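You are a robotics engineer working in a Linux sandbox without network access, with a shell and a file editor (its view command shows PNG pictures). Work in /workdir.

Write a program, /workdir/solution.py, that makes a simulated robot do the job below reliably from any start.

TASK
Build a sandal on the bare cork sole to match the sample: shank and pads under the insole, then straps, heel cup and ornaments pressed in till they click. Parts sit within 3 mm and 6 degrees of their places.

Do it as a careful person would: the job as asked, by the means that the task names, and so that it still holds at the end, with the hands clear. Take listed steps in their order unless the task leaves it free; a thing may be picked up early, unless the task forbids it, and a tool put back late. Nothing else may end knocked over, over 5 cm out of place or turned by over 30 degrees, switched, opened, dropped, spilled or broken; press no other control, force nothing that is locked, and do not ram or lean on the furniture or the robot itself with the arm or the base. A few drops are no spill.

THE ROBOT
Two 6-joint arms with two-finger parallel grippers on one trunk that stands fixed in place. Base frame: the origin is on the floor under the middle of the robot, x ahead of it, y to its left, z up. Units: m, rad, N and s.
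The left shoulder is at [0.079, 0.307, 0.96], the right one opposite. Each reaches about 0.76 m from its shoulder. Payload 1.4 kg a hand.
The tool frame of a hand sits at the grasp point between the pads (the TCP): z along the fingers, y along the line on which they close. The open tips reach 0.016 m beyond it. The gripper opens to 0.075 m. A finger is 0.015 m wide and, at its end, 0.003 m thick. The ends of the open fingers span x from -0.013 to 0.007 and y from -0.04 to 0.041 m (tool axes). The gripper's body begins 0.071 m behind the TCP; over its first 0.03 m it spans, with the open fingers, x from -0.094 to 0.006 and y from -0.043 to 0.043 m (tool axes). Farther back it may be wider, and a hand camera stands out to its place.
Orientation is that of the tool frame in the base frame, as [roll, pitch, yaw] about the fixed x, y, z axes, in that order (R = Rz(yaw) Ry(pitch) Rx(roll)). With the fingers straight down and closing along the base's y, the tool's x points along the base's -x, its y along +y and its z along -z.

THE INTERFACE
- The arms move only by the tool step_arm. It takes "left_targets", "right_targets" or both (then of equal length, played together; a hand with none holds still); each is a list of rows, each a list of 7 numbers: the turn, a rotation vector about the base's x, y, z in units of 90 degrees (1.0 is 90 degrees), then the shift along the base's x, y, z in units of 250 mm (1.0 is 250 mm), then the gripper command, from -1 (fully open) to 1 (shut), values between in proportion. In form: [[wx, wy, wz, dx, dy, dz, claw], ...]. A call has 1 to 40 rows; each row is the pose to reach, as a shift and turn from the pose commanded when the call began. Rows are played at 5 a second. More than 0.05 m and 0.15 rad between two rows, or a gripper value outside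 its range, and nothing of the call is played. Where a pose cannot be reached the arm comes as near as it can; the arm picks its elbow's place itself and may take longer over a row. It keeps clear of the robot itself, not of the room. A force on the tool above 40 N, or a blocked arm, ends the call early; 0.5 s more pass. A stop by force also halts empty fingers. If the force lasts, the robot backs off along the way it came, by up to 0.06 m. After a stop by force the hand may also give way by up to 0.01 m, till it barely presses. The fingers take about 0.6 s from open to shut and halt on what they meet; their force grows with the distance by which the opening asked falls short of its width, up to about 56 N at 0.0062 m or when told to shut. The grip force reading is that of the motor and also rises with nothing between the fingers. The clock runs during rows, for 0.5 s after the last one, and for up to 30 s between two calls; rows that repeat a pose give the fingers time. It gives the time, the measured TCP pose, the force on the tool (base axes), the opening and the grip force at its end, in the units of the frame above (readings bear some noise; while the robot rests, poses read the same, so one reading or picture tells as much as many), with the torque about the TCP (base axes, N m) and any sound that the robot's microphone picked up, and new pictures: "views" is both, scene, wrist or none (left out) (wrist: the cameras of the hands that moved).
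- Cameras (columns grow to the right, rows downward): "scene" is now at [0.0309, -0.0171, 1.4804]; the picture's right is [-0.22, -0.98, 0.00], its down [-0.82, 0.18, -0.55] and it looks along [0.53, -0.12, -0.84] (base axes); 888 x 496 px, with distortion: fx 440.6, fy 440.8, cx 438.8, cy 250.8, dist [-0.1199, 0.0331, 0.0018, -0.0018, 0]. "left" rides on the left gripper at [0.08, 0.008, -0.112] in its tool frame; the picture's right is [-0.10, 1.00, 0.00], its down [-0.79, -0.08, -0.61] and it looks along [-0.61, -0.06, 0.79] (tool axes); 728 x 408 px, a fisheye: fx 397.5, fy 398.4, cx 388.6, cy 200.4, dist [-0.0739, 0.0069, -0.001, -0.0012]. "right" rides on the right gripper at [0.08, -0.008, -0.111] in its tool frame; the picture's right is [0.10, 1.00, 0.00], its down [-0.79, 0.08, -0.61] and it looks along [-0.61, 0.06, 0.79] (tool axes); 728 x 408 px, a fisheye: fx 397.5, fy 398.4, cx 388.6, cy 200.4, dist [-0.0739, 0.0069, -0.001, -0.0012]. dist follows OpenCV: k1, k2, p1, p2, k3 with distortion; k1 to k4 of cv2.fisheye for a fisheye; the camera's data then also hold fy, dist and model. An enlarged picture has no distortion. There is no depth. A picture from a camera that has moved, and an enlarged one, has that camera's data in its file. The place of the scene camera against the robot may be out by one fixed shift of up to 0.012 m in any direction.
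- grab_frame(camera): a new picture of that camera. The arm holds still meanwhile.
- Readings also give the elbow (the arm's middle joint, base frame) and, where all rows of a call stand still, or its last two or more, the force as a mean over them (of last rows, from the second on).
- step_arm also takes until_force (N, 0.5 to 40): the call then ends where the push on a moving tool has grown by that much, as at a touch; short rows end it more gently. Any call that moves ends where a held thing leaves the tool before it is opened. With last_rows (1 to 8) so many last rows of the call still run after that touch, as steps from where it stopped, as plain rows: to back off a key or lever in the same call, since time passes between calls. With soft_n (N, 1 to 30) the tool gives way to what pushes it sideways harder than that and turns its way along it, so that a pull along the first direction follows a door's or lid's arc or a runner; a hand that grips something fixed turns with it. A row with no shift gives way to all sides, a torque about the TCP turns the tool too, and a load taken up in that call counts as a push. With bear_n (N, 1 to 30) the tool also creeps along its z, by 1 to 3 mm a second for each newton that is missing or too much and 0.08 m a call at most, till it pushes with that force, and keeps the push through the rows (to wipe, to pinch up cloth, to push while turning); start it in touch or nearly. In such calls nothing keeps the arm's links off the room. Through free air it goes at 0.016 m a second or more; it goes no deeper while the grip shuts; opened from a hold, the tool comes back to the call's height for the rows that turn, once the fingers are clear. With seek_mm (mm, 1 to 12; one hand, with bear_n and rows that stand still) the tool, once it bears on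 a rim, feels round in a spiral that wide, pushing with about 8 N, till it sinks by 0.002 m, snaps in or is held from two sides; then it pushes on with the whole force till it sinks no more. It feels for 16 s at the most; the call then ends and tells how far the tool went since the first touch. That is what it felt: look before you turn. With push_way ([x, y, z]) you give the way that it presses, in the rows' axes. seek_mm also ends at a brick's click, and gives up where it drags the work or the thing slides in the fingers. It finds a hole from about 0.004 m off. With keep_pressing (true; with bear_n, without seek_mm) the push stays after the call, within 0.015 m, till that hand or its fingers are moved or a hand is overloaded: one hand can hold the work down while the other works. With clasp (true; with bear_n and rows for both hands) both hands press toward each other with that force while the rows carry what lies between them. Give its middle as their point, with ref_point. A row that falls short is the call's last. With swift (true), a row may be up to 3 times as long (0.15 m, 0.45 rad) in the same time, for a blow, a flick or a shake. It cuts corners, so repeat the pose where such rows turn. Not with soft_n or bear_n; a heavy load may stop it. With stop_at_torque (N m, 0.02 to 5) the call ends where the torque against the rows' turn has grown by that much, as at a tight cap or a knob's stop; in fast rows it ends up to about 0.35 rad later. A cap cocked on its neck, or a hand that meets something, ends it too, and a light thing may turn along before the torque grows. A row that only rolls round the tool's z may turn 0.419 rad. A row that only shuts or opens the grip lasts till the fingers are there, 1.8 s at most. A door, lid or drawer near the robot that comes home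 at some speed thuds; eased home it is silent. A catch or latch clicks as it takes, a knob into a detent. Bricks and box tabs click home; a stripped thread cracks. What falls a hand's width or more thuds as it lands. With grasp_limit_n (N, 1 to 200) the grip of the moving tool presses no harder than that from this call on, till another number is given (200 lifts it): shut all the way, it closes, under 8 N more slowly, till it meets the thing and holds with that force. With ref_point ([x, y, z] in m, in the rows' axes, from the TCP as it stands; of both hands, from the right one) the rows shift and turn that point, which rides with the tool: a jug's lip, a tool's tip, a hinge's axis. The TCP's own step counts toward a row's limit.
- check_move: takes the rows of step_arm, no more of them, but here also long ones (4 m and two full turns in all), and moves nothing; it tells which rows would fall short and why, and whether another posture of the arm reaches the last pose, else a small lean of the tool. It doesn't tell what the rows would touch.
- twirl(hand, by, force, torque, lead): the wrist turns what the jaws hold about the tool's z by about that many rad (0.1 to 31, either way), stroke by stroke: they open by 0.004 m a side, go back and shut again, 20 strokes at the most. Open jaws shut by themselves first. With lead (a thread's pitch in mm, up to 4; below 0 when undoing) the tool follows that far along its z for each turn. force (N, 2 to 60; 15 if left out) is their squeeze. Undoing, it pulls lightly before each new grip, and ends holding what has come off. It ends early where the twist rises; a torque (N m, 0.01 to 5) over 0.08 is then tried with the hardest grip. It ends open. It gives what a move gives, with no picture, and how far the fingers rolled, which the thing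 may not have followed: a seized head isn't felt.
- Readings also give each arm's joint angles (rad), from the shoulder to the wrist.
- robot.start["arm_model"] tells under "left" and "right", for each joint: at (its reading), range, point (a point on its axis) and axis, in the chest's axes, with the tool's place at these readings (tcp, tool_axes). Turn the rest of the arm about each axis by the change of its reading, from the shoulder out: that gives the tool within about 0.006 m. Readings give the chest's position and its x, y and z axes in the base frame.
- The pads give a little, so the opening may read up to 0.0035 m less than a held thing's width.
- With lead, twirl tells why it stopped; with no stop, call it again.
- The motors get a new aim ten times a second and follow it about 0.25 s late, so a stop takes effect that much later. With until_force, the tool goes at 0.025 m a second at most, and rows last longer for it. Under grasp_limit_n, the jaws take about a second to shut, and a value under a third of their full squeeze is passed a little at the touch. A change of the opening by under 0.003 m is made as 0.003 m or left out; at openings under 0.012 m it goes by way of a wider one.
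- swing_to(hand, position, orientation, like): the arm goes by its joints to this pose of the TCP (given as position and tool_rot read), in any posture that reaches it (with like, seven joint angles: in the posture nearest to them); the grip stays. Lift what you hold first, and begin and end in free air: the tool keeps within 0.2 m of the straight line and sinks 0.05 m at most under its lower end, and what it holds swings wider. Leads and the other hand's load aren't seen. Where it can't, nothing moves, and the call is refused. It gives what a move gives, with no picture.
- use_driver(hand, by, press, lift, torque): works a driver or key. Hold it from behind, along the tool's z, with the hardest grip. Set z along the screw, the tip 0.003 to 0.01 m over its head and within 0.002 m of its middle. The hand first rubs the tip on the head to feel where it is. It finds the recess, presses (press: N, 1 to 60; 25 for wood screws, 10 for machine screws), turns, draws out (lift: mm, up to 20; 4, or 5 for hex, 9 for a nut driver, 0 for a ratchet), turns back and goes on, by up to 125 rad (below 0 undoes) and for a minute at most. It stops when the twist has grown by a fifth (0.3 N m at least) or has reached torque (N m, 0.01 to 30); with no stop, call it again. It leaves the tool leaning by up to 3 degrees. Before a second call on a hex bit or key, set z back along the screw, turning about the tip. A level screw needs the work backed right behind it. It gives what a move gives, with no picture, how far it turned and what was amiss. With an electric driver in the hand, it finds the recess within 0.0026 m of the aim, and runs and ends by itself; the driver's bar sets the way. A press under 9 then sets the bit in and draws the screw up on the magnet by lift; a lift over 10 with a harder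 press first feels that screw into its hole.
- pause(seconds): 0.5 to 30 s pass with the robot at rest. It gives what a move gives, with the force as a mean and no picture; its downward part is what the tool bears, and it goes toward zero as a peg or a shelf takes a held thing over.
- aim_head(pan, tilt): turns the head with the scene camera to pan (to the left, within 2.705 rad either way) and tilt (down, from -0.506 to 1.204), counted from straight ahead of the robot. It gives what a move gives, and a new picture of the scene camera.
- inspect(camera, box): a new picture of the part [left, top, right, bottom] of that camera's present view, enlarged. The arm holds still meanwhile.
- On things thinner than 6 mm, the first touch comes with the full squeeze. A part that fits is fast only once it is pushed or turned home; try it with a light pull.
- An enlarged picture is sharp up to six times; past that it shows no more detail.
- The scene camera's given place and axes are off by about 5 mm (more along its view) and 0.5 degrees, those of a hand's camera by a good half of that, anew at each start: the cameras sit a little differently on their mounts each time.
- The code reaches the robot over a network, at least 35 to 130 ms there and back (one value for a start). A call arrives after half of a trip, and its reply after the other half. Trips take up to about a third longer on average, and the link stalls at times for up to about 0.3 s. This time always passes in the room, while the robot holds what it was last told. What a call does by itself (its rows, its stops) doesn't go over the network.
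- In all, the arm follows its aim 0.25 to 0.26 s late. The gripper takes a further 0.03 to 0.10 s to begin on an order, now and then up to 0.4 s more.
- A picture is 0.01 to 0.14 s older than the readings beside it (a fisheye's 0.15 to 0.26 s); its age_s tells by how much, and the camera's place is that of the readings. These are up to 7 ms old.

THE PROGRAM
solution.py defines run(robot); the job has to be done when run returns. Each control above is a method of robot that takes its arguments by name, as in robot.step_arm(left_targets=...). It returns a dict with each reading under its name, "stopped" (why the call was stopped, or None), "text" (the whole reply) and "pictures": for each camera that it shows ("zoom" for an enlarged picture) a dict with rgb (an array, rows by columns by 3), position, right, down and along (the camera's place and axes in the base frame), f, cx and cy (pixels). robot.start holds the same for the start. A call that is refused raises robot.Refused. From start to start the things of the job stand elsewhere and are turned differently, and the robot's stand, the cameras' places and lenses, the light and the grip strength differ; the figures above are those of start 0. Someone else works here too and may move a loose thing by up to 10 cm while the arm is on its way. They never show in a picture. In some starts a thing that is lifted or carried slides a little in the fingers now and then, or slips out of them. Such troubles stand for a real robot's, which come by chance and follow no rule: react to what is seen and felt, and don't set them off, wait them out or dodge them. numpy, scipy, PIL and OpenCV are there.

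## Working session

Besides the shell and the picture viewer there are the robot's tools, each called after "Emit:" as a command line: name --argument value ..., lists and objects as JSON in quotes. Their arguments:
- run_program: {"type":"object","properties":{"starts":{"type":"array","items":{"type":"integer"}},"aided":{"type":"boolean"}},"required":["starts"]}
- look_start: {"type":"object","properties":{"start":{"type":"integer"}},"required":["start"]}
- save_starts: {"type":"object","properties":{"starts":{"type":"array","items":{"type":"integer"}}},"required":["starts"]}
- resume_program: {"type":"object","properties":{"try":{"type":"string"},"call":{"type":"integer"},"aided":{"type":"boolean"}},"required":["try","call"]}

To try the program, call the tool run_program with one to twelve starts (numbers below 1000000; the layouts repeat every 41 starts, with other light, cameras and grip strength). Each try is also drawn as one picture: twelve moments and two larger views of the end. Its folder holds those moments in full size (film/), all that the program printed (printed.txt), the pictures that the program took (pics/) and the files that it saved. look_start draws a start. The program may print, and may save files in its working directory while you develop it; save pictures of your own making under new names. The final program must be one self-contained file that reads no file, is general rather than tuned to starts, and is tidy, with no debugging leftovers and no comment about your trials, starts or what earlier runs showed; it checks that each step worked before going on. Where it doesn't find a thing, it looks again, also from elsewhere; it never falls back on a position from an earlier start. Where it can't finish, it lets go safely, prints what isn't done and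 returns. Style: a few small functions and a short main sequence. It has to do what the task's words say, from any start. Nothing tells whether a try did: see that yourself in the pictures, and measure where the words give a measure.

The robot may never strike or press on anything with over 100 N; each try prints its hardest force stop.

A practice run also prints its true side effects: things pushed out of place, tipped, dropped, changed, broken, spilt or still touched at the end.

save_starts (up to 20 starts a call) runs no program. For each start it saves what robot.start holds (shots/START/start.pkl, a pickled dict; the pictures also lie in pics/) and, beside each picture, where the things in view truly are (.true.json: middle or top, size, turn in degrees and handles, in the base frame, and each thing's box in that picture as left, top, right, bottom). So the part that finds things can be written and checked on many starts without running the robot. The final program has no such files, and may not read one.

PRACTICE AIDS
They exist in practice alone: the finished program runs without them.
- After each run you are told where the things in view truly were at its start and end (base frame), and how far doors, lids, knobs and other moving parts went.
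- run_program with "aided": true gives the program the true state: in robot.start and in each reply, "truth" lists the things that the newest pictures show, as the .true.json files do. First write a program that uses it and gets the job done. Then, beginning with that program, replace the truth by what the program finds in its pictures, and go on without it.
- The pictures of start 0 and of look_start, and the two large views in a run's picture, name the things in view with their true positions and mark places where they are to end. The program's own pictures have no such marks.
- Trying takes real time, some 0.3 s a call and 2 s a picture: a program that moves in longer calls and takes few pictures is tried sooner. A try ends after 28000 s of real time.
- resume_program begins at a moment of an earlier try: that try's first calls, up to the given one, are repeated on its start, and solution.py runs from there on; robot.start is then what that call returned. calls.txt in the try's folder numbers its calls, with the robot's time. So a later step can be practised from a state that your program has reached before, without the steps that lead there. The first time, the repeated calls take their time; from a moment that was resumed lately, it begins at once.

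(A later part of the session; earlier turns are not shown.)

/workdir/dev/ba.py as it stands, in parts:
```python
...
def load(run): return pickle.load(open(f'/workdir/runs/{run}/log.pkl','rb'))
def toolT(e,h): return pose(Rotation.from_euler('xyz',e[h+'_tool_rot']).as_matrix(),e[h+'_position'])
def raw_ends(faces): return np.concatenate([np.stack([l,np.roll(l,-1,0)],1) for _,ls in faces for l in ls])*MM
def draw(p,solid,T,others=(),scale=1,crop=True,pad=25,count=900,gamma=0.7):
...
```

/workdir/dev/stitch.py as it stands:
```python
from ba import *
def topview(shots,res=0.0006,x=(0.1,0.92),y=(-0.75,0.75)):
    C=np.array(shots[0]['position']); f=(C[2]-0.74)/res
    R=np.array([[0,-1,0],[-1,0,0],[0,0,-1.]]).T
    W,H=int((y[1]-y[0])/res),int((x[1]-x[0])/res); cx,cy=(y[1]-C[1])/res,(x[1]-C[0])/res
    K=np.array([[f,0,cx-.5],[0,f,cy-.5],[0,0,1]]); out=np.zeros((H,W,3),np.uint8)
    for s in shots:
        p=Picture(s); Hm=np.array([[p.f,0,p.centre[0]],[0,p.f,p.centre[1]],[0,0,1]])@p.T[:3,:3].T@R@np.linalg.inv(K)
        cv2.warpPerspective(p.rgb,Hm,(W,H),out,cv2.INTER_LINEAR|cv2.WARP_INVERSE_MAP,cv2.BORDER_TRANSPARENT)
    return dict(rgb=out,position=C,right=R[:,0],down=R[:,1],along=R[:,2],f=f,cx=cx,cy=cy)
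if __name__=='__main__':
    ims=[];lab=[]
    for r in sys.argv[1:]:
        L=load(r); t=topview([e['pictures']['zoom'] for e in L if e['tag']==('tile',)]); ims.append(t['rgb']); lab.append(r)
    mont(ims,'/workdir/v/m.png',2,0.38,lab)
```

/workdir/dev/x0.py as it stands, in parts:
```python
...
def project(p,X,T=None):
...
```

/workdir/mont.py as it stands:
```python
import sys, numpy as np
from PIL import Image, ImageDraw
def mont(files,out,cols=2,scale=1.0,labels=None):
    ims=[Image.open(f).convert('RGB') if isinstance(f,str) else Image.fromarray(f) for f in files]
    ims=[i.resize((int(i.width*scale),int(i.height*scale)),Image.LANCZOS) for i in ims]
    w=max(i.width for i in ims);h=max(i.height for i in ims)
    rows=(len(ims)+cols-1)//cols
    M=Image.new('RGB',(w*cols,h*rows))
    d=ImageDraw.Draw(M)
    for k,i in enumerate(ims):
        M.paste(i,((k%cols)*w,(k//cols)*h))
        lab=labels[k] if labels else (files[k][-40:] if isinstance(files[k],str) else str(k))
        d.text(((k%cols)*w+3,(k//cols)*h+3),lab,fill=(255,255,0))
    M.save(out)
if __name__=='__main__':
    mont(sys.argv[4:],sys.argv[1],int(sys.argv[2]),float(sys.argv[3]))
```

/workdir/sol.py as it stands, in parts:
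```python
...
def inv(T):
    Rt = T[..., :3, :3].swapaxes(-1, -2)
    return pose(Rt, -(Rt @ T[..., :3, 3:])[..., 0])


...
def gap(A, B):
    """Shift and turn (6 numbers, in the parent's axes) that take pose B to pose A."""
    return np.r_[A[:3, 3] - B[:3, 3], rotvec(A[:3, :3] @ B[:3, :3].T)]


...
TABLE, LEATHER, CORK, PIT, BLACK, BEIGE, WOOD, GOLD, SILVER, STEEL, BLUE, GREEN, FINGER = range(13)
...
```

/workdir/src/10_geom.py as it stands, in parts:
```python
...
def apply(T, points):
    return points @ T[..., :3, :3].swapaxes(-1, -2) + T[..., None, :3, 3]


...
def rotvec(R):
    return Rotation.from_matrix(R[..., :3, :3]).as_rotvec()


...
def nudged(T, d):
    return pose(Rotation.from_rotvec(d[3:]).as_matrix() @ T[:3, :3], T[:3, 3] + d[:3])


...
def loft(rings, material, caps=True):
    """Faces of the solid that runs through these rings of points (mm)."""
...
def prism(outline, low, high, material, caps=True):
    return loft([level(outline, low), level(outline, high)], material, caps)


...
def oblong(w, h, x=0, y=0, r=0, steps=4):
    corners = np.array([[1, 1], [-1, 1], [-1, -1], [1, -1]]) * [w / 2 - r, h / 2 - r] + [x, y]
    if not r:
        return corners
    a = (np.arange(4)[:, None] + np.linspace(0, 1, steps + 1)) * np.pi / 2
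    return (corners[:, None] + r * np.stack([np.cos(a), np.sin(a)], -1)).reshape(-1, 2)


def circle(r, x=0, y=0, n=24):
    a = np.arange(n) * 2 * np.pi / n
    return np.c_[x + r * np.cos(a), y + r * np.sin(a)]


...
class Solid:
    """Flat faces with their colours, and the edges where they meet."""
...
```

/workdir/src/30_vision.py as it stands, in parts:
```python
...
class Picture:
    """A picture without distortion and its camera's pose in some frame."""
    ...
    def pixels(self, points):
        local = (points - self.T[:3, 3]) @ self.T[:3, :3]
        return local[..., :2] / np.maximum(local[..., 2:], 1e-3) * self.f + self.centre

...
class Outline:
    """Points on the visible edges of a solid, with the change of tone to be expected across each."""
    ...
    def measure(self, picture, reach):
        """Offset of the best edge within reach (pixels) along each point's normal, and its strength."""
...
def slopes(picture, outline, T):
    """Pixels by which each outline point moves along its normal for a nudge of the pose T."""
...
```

View /workdir/v/m.png

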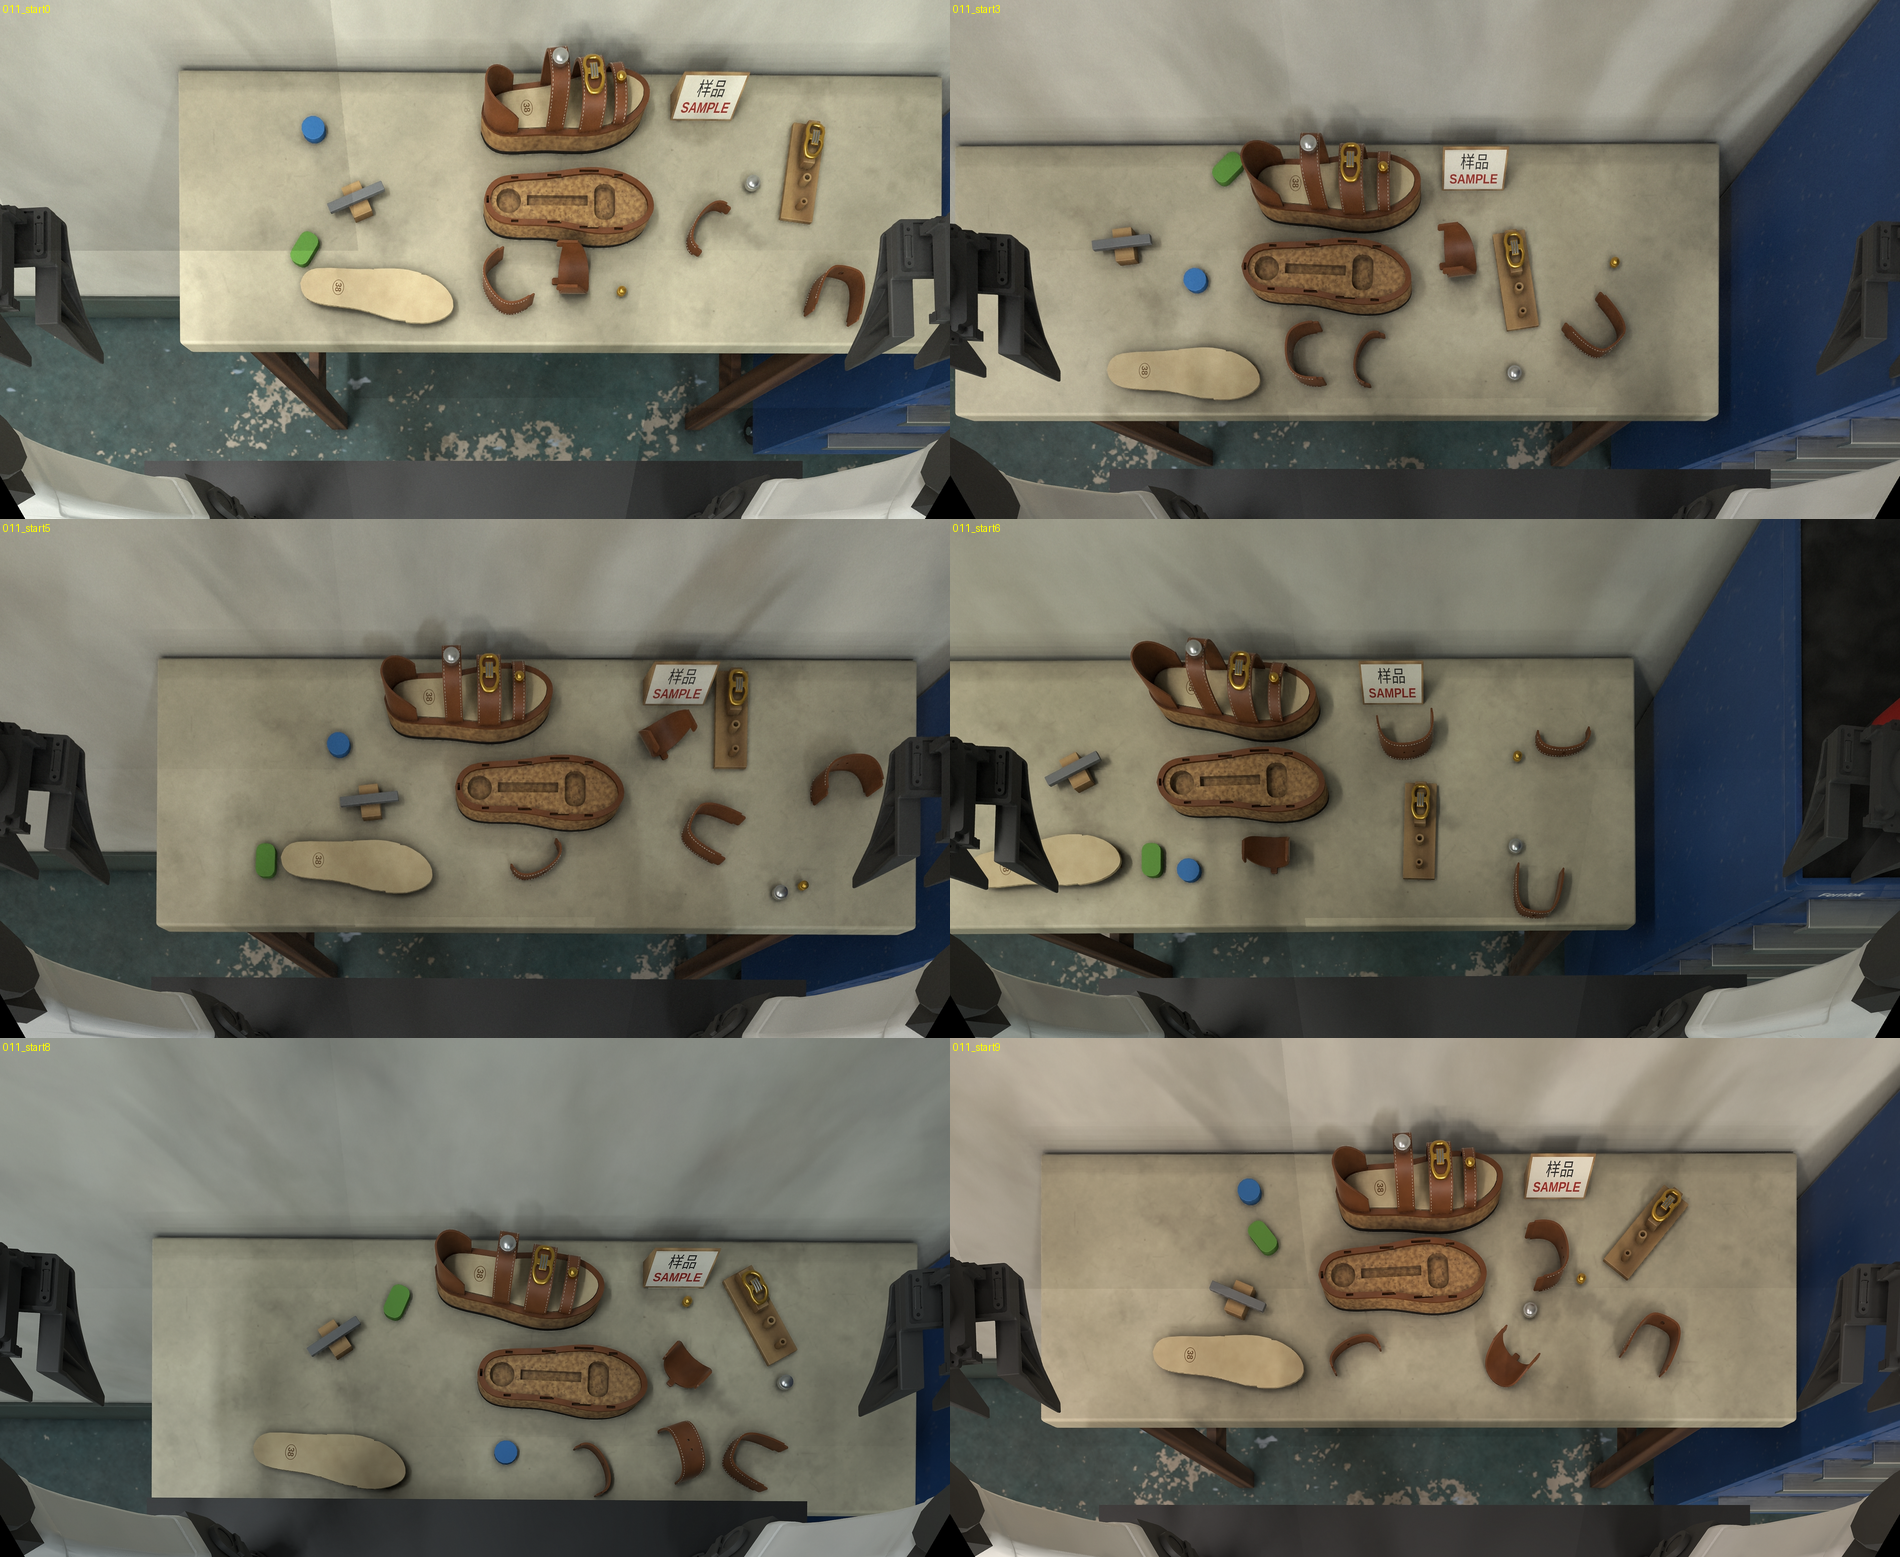

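View /workdir/v/a.png

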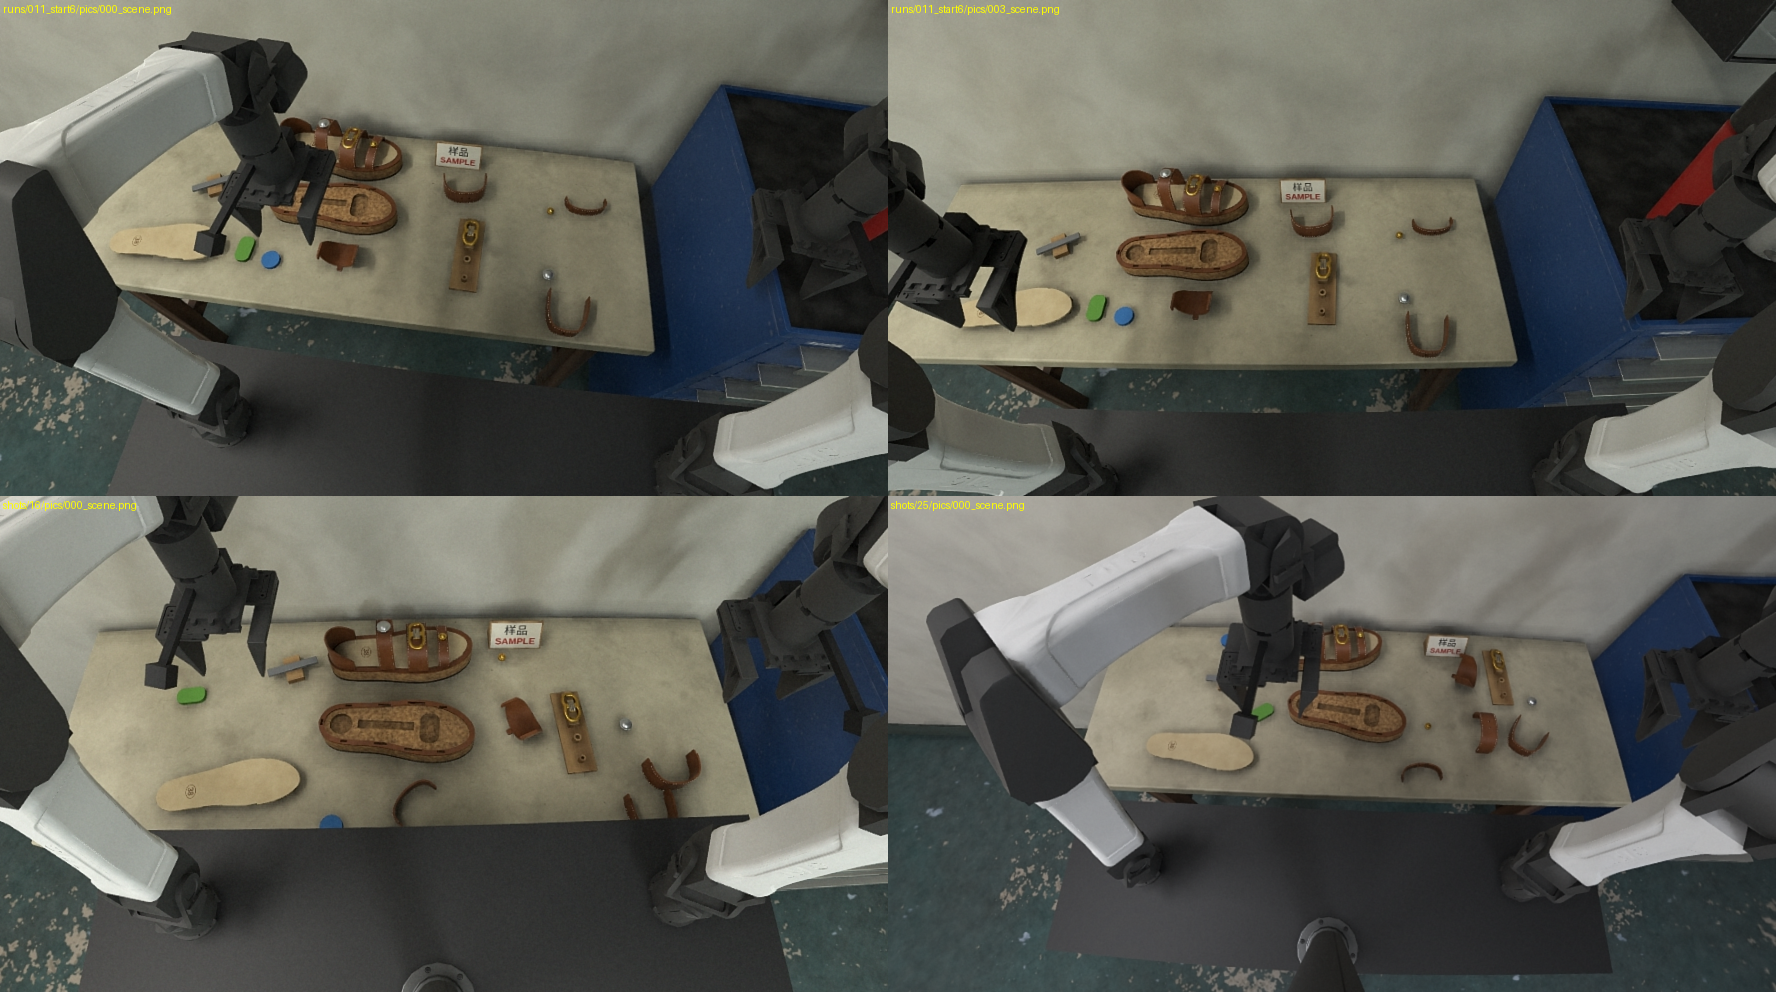

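```bash
cd /workdir
cat > dev/m_finger.py <<'E'
from ba import *
# rings: z, xhi, xlo, yin, yout_hi
R0=np.array([(16,4.5,-4.5,0,1.8),(14.5,6,-6,0,2),(2,6,-11,0,4),(-10,6,-23,.3,7),(-25,6,-41,1.2,15),(-45,6,-63,2.2,25),(-55,6,-75,2.7,28)],float)
def faces(x,w):
    R=R0+x.reshape(R0.shape); F=[]
    for s in(1,-1): F+=loft([[(a,s*(w/2+i),z),(a,s*(w/2+o),z),(b,s*(w/2+min(o,i+3)),z),(b,s*(w/2+i),z)] for z,a,b,i,o in R],FINGER)
    return F
BAR=Solid(prism(oblong(14,90,8,0),-75,-56,BLACK))
def views_of(run):
    L=load(run); out=[]
    for e in L:
        if e['tag'] and e['tag'][0]=='own':
            h=e['tag'][1]; p=Picture(e['pictures']['zoom']); p.T=inv(toolT(e,h))@p.T; out.append(dict(p=p,w=e[h+'_width']*1000,h=h,run=run))
    return out
if __name__=='__main__':
    V=sum([views_of(f'011_start{s}') for s in range(10)],[])
    print([round(v['w'],1) for v in V])
    x=np.zeros(R0.size); sp=np.array([.003]*3+[.01]*3)
    groups=[V[i:i+2] for i in range(0,len(V),2)]; Ts=[np.eye(4) for g in groups]; n=len(x)
    sig=np.tile([1,1.5,3,.5,2.],(len(R0),1)); sig[0,0]=.2; sig[:2,3]=.1; sig[1,1]=.3; sig=sig.ravel()
    for reach in(30,24,16,12,8,8,6,4,4,3,3):
        rows=[]
        cache={}
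        for k,g in enumerate(groups):
            for v in g:
                w=round(v['w'],1)
                if w not in cache:
                    f=faces(x,w); S=Solid(f); E0=raw_ends(f)[S.first]; cache[w]=S,np.stack([(raw_ends(faces(x+np.eye(n)[i]*1e-4,w))[S.first]-E0)/1e-4 for i in range(n)],-1)
                S,dE=cache[w]; o=Outline(v['p'],S,Ts[k],(),600); J=slopes(v['p'],o,Ts[k]); off,pw=o.measure(v['p'],reach)
                dP=dE[o.edge,0]*(1-o.part[:,None,None])+dE[o.edge,1]*o.part[:,None,None]
                rows.append((k,J,np.einsum('nk,nkp->np',J[:,:3],dP),off,np.clip(pw/.6,0,1)**2*np.where(o.plain,0.0 if reach>6 else .2,1)*(o.pixels[:,1]<500)*min(1,o.spacing/8)))
        m=len(groups); d=np.zeros(n+6*m)
        for scale in reach*np.geomspace(.6,.2,6):
            H=np.zeros((n+6*m,)*2); gg=np.zeros(n+6*m); H[:n,:n]=np.diag(1/sig**2); gg[:n]=-x/sig**2; res=[]
            for k,J,Jx,off,tr in rows:
                idx=np.r_[np.arange(n),n+6*k+np.arange(6)]; A=np.c_[Jx,J]; r=off-A@d[idx]; w=tr/(1+(r/scale)**2)**2/(.7*scale)**2
                H[np.ix_(idx,idx)]+=A.T@(w[:,None]*A); gg[idx]+=A.T@(w*off); res.append((np.average(np.abs(r)<1,weights=tr+1e-9),np.sqrt(np.average(r**2,weights=w+1e-12))))
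            for k in range(m):
                i=n+6*k+np.arange(6); H[i,i]+=1/sp**2; gg[i]+=gap(np.eye(4),Ts[k])/sp**2
            d=np.linalg.solve(H,gg)
        x+=d[:n]; Ts=[nudged(T,d[n+6*k:n+6*k+6]) for k,T in enumerate(Ts)]; print(reach,np.mean(res,0))
    print((R0+x.reshape(R0.shape)).round(2)); print(np.sqrt(np.diag(np.linalg.inv(H))[:n]).reshape(R0.shape))
    D=np.array([gap(T,np.eye(4)) for T in Ts])*[1e3,1e3,1e3,57,57,57]; print(D,D.mean(0),D.std(0))
    mont([draw(v['p'],Solid(faces(x,v['w'])),Ts[i//2],crop=False,count=600) for i,v in enumerate(V[:4])],'/workdir/v/m.png',2,1.1)
E
python3 dev/m_finger.py
```

```text
[75.1, 25.8, 75.1, 25.8, 75.0, 25.8, 75.0, 26.2, 75.1, 25.9, 75.1, 25.9, 75.1, 26.1, 75.1, 26.1, 75.0, 26.2, 75.0, 25.9, 75.2, 26.0, 75.2, 26.0, 74.9, 25.9, 74.9, 26.4, 74.9, 25.9, 74.9, 25.9, 75.0, 26.0, 75.0, 25.7, 75.0, 26.2, 75.0, 26.2]
30 [0.719 1.077]
24 [0.891 0.613]
16 [0.9   0.509]
12 [0.906 0.448]
8 [0.917 0.368]
8 [0.919 0.368]
6 [0.895 0.348]
4 [0.905 0.282]
4 [0.908 0.28 ]
3 [0.911 0.237]
3 [0.914 0.238]
[[ 16.03   4.24  -3.81   0.1    1.8 ]
 [ 15.52   6.04  -5.4    0.07   2.74]
 [  1.98   5.94 -17.71   0.1    5.24]
 [-11.42   6.09 -29.92   0.94   7.57]
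 [-24.31   6.21 -41.05   1.64  12.87]
 [-47.56   6.3  -63.     3.02  22.57]
 [-55.17   7.32 -75.     3.23  23.77]]
[[0.175 0.366 0.436 0.011 2.   ]
 [0.192 0.247 0.269 0.012 0.019]
 [0.231 0.25  0.281 0.01  0.033]
 [0.188 0.251 0.275 0.012 0.02 ]
 [0.731 0.257 0.703 0.045 0.305]
 [0.204 0.275 3.    0.021 0.038]
 [0.206 0.309 2.994 0.047 0.06 ]]
[[ 0.219  0.442  1.606 -0.007  0.27   0.085]
 [-2.319 -0.735  1.626 -0.186 -0.036 -0.648]
 [ 3.009  1.469 -2.061  0.305  0.289 -0.189]
 [-1.445 -4.691 -0.568  0.045  0.028  0.111]
 [ 4.697  2.395 -7.273 -0.03   0.049  0.153]
 [-3.374 -1.579  1.615 -0.04  -0.097 -0.154]
 [ 2.685 -1.993 -3.265 -0.136  0.29   0.033]
 [-3.092  0.405 -2.277  0.135  0.38  -0.294]
 [-0.498 -1.507 -2.522 -0.184  0.107  0.243]
 [ 4.434 -0.325  1.653  0.149  0.246  0.008]
 [-1.339 -2.331 -4.357 -0.139 -0.618  0.143]
 [ 0.791  0.326  0.431 -0.383 -0.266 -0.077]
 [ 2.037 -0.903 -1.593  0.14  -0.175  0.21 ]
 [-3.306 -0.118  3.109 -0.037 -0.208  0.117]
 [ 0.346  0.924 -1.553  0.176  0.141  0.137]
 [ 0.72  -2.57  -0.626 -0.213  0.308 -0.682]
 [-2.781 -4.914 -3.003  0.014  0.223 -0.227]
 [-2.782  3.26  -0.071 -0.032  0.037 -0.566]
 [-1.479 -2.675  6.352 -0.006  0.121  0.252]
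 [ 1.025 -4.575 -2.205 -0.085  0.52   0.292]] [-0.123 -0.985 -0.749 -0.026  0.08  -0.053] [2.482 2.202 2.893 0.155 0.257 0.292]
```

View /workdir/v/m.png

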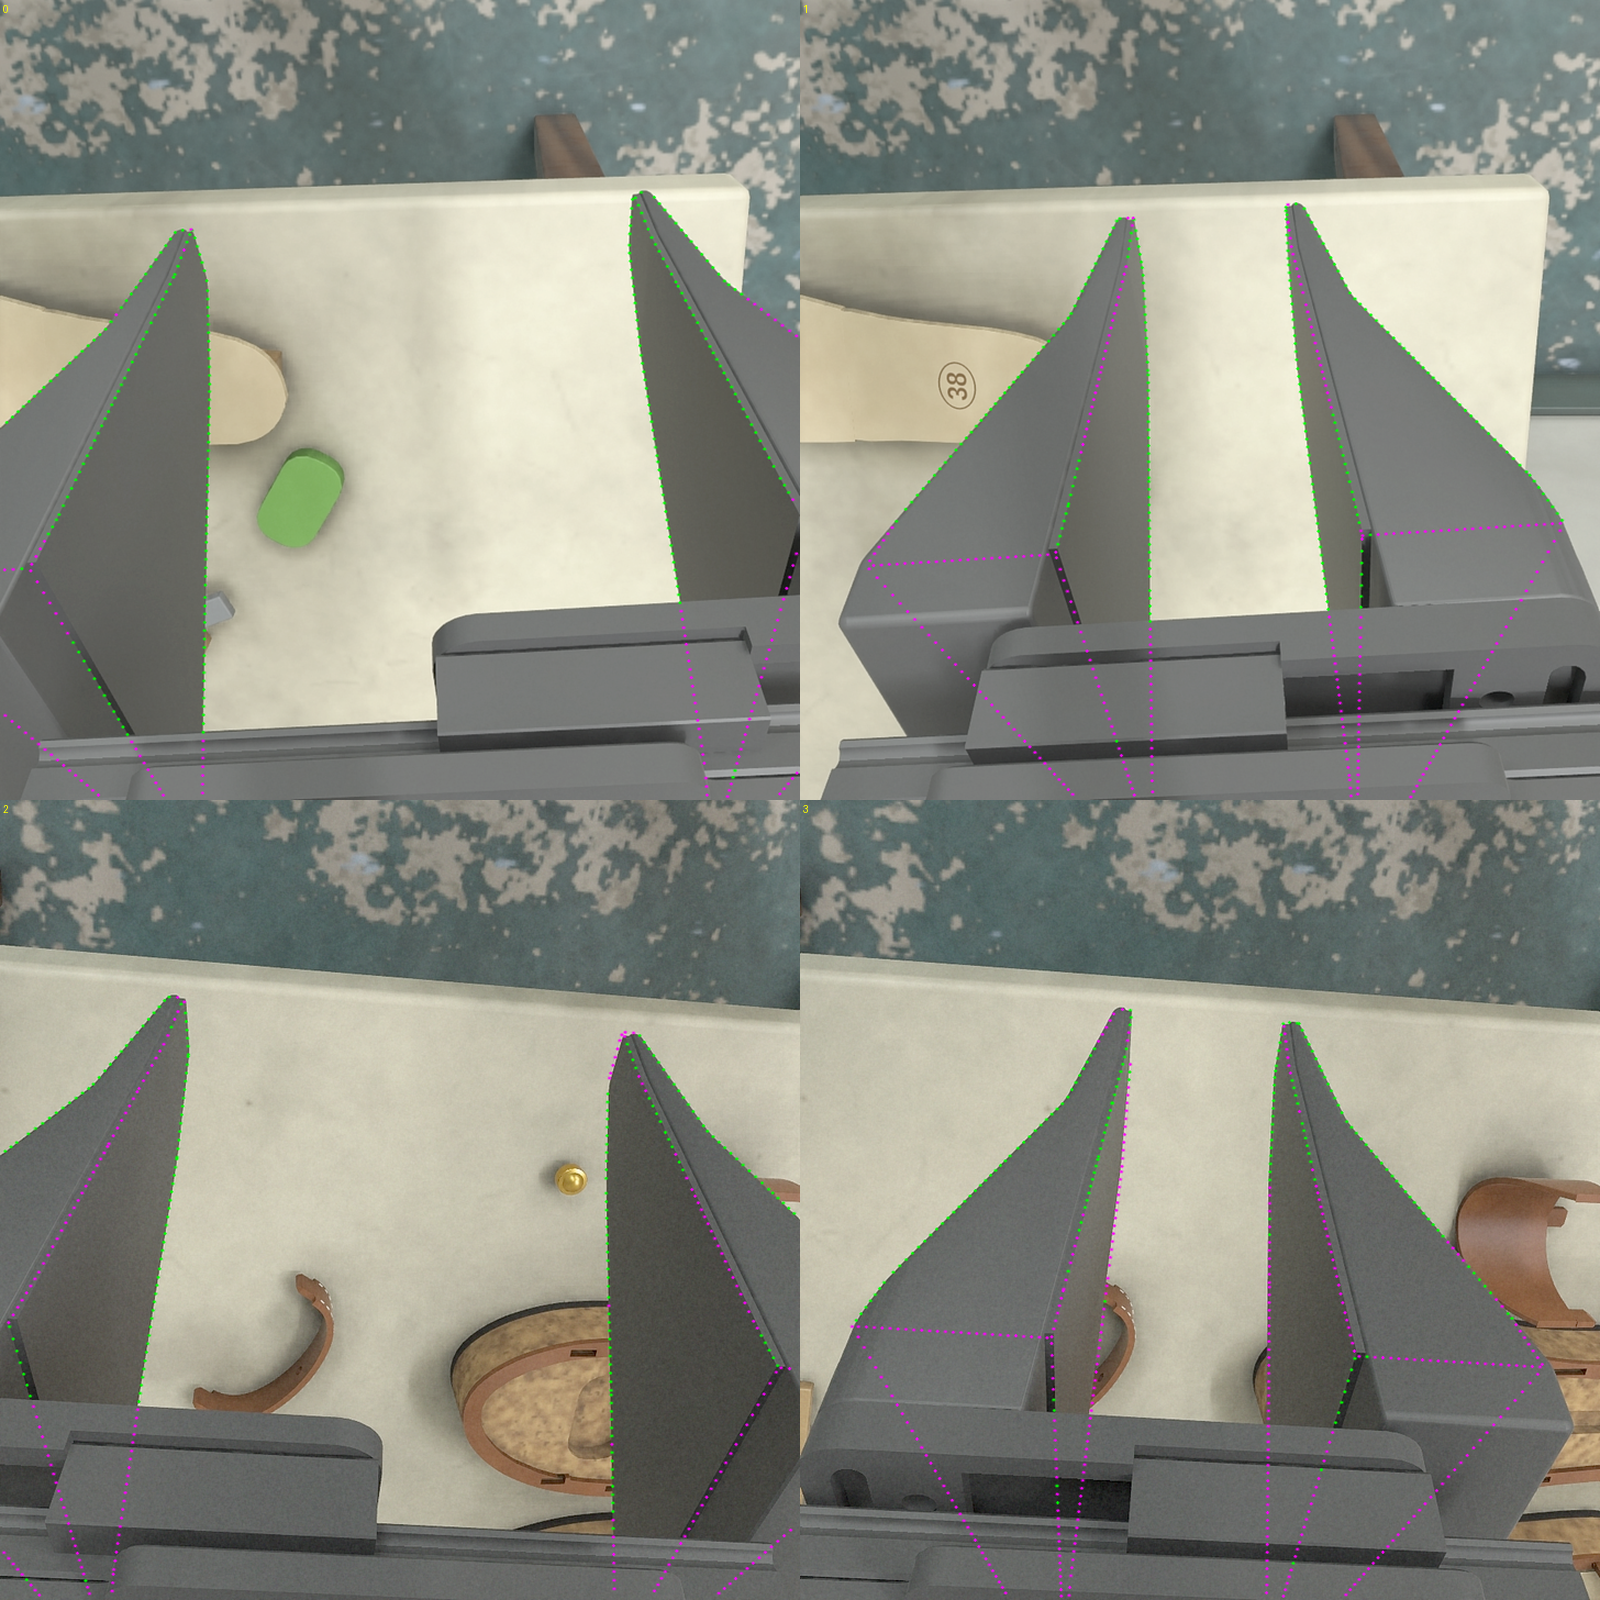

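```bash
cd /workdir && cat > dev/t2.py <<'E'
from ba import *
import x0
for run in('011_start0','011_start1','011_start2'):
  L=load(run); s=L[0]
  for h in('left','right'):
    c=s['pictures'][h]; M=inv(toolT(s,h))@Picture(c).T; print(run,h,'mount',M[:3,3]*1000,np.degrees(rotvec(M)),c['f'],c['cx'],c['cy'],c['dist'])
    for e in L:
        if e['tag']==('own',h):
            z=e['pictures']['zoom']; Z=inv(M)@inv(toolT(e,h))@Picture(z).T; print('   ',Z[:3,3]*1000,np.degrees(rotvec(Z)),x0.project(c,Z[:3,2][None],np.eye(4)),z['f'],z['cx'],z['cy'])
print({k:v for k,v in z.items() if k!='rgb'}); print(e['right_position'],e['right_tool_rot'],e['right_joint angles'])
L=load('008_start1'); s=pickle.load(open('shots/1/start.pkl','rb'))
for e in [e for e in L if 'zoom' in e['pictures']][::3]:
    h=e['tag'][2]; c=s['pictures'][h]; M=inv(toolT(s,h))@Picture(c).T
    z=e['pictures']['zoom']; Z=inv(M)@inv(toolT(e,h))@Picture(z).T; b=e['args']['box']; print(h,Z[:3,3]*1000,np.degrees(rotvec(Z)),x0.project(c,Z[:3,2][None],np.eye(4)),(b[0]+b[2])/2,(b[1]+b[3])/2,b[2]-b[0],z['f'],Z[1,0].round(4),Z[0,1].round(4))
E
python3 dev/t2.py
```

```text
011_start0 left mount [  80.7999    7.7118 -111.8019] [-28.4859 -31.3908  91.7055] 397.5 388.6 200.4 [-0.0739  0.0069 -0.001  -0.0012]
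    [0.1684 0.0728 0.1919] [ 0.0602  0.0234 -0.0289] [[388.7362 199.9874]] 791.8 373.8 298.6
    [0.293  0.1217 0.2185] [ 0.0537 -0.0224  0.0357] [[388.4165 200.0255]] 791.8 373.8 298.6
011_start0 right mount [  79.2305   -7.5744 -111.8309] [-30.6579 -27.7581  81.0668] 397.5 388.6 200.4 [-0.0739  0.0069 -0.001  -0.0012]
    [ 0.1453  0.1356 -0.1543] [ 0.0276  0.0001 -0.0317] [[388.6306 200.2185]] 791.8 373.8 298.6
    [-0.0737  0.0113 -0.2309] [ 0.0416 -0.052  -0.0835] [[388.2231 200.1183]] 791.8 373.8 298.6
011_start1 left mount [  79.5654    8.2496 -111.9576] [-28.4007 -31.2469  91.768 ] 397.5 388.6 200.4 [-0.0739  0.0069 -0.001  -0.0012]
    [ 0.1272 -0.1954 -0.2176] [-0.0334 -0.0615  0.0149] [[388.1679 200.613 ]] 791.8 373.8 298.6
    [ 0.2278 -0.3068 -0.1314] [-0.0486 -0.0532 -0.0866] [[388.233  200.7482]] 791.8 373.8 298.6
011_start1 right mount [  81.1367   -9.0272 -111.9792] [-30.4851 -27.7233  81.0547] 397.5 388.6 200.4 [-0.0739  0.0069 -0.001  -0.0012]
    [-0.2663  0.356  -0.1071] [0.0535 0.038  0.1116] [[388.8776 200.0279]] 791.8 373.8 298.6
    [-0.241   0.3755 -0.1338] [ 0.0431 -0.0233  0.0642] [[388.445  200.1001]] 791.8 373.8 298.6
011_start2 left mount [  80.4011    8.3047 -111.6551] [-28.4471 -31.4514  91.722 ] 397.5 388.6 200.4 [-0.0739  0.0069 -0.001  -0.0012]
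    [ 0.1028 -0.0772  0.1115] [-0.0297 -0.0685 -0.0118] [[388.1474 200.591 ]] 791.8 373.8 298.6
    [0.0214 0.1097 0.2032] [-0.0275 -0.0466  0.0145] [[388.2655 200.5861]] 791.8 373.8 298.6
011_start2 right mount [  79.4805   -8.7866 -112.0383] [-30.4735 -27.7682  81.003 ] 397.5 388.6 200.4 [-0.0739  0.0069 -0.001  -0.0012]
    [ 0.1357 -0.0997 -0.2816] [-0.0789  0.0111  0.1026] [[388.6816 200.9587]] 791.8 373.8 298.6
    [ 0.2502 -0.1136 -0.2021] [-0.0807 -0.0083  0.0966] [[388.5333 200.9705]] 791.8 373.8 298.6
{'position': array([ 0.2878, -0.3581,  1.0835]), 'right': array([-0.0901,  0.9911,  0.0983]), 'down': array([0.9267, 0.0473, 0.3728]), 'along': array([ 0.3649,  0.1246, -0.9227]), 'f': 791.8, 'cx': 373.8, 'cy': 298.6, 'age_s': 0.239}
[0.2131, -0.5292, 1.0255] [3.067, 0.197, -3.128] [-0.974, 0.079, 0.0, 1.541, 1.475, 1.365, -0.991]
right [-0.4543  0.9823  0.2008] [ 0.0153 -0.035   0.0662] [[388.3745 200.2966]] 384.5 101.5 309 789.1 0.0012 -0.0011
right [ 1.3733  0.7618 -0.5652] [0.0207 0.1378 0.1448] [[389.5449 200.2613]] 391.5 107.5 309 795.3 0.0025 -0.0025
right [ 1.6833  0.4642 -0.5068] [-0.0694  0.1309  0.1269] [[389.522  200.8749]] 388.0 109.5 320 762.5 0.0022 -0.0022
right [-0.3073  1.4845  1.3372] [-0.0411  0.0735  0.0045] [[389.1282 200.693 ]] 384.0 105.5 120 2285.4 0.0001 -0.0001
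right [0.075  2.3169 0.626 ] [ 0.0168 -0.0433  0.0875] [[388.2842 200.2735]] 377.5 110.0 267 951.8 0.0015 -0.0015
right [ 0.4517  0.4259 -0.5687] [-0.0148  0.1528  0.0975] [[389.6492 200.4872]] 396.5 103.0 267 945.7 0.0017 -0.0017
right [-0.6149  0.9333  0.2334] [0.0433 0.1203 0.0449] [[389.4318 200.1031]] 388.0 100.0 268 939.2 0.0007 -0.0008
right [ 1.466  -0.8312  0.1026] [-0.0643  0.0798  0.1245] [[389.1695 200.8644]] 393.5 113.0 139 1968.0 0.0022 -0.0022
right [0.3599 1.634  2.0964] [-0.0258 -0.0137 -0.0519] [[388.4931 200.5971]] 380.5 100.0 139 1949.1 -0.0009 0.0009
right [-0.131   1.4495  1.5432] [-0.0264  0.0126 -0.0035] [[388.681  200.5925]] 385.0 116.5 234 1119.1 -0.0001 0.0
right [0.0049 0.8816 0.5213] [0.0407 0.0948 0.0071] [[389.2648 200.1304]] 390.0 94.5 234 1095.0 0.0001 -0.0001
right [ 2.0761 -0.319   0.2814] [-0.0561  0.1293  0.1388] [[389.503  200.7813]] 393.5 115.5 281 901.7 0.0023 -0.0025
left [-0.6945  0.1856  0.082 ] [-0.07    0.056  -0.0323] [[388.9633 200.9009]] 394.5 102.5 223 1166.4 -0.0006 0.0005
left [-0.5969 -0.5376  1.2075] [0.0039 0.1469 0.1287] [[389.6313 200.3743]] 393.5 107.5 223 1172.3 0.0022 -0.0023
left [ 0.2251 -0.1443 -0.3975] [-0.0236  0.038  -0.0569] [[388.8743 200.5783]] 383.0 104.0 328 732.7 -0.001 0.001
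left [-0.4772  0.5419 -0.0928] [-0.0046 -0.0055  0.0801] [[388.5703 200.4323]] 390.0 122.5 482 434.8 0.0013 -0.0015
left [ 0.1397 -0.4699 -0.5353] [-0.1578 -0.0822 -0.0731] [[388.0253 201.4728]] 383.5 123.0 483 433.2 -0.0013 0.0013
```

```bash
cd /workdir && cat > dev/t3.py <<'E'
from m_sole import *
x,vs=pickle.load(open('/workdir/dev/sole.pkl','rb')); p=dict(zip(K,x)); L={e['n']:e for e in load('009_start1')}
def rect(pic,T,cx,cy,w,h,z,res):
    Y,X=np.meshgrid(np.arange(-w/2,w/2,res)+cy,np.arange(-h/2,h/2,res)+cx)
    px=pic.pixels(apply(T,np.stack([X,Y,0*X+z],-1)*MM)).astype(np.float32)
    return (255*(cv2.remap(pic.rgb,px[...,0],px[...,1],cv2.INTER_CUBIC)/255.)**0.6).astype(np.uint8)
ims=[];lab=[]
print([(n,apply(inv(T),Picture(L[n]['pictures']['zoom']).T[None,:3,3])[0].round(2).tolist()) for n,T in vs])
for n,T in vs[::4]:
    pic=Picture(L[n]['pictures']['zoom'])
    for k,l in(('i',20.8),('w',28.8),('t',12.8)):
        for j in '12':
            im=rect(pic,T,p[k+'x'+j],p[k+'y'],36,18,34,0.12); c=np.array(im.shape[1::-1])/2
            for sx in(-1,1):
                for sy in(-1,1): cv2.circle(im,tuple((c+[sx*l/2/.12,sy*1.9/.12]).astype(int)),2,(0,255,0),-1)
            ims.append(im); lab.append(f'{n} {k}{j}')
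mont(ims,'/workdir/v/m.png',6,1,lab)
E
python3 dev/t3.py
```

```text
[(6, [0.03, 0.0, 0.3]), (11, [0.13, 0.0, 0.26]), (15, [0.21, 0.0, 0.21]), (19, [0.09, -0.11, 0.26]), (23, [0.01, -0.09, 0.28]), (27, [0.0, -0.2, 0.21]), (31, [0.18, -0.13, 0.19]), (35, [0.05, 0.0, 0.24]), (39, [0.13, -0.0, 0.19]), (43, [0.05, -0.07, 0.25]), (47, [0.13, -0.07, 0.2]), (66, [0.02, -0.0, 0.31]), (70, [0.12, -0.0, 0.27]), (74, [0.2, -0.0, 0.21]), (78, [0.09, -0.12, 0.26]), (82, [0.09, 0.12, 0.26]), (86, [-0.0, -0.09, 0.29]), (90, [0.0, 0.09, 0.28]), (94, [0.0, 0.21, 0.22]), (98, [0.17, -0.13, 0.19]), (102, [0.18, 0.13, 0.19]), (106, [0.03, 0.06, 0.25]), (110, [0.13, 0.07, 0.21]), (114, [0.03, -0.01, 0.25]), (118, [0.13, -0.0, 0.2]), (122, [0.03, -0.08, 0.23]), (126, [0.13, -0.07, 0.19])]
```

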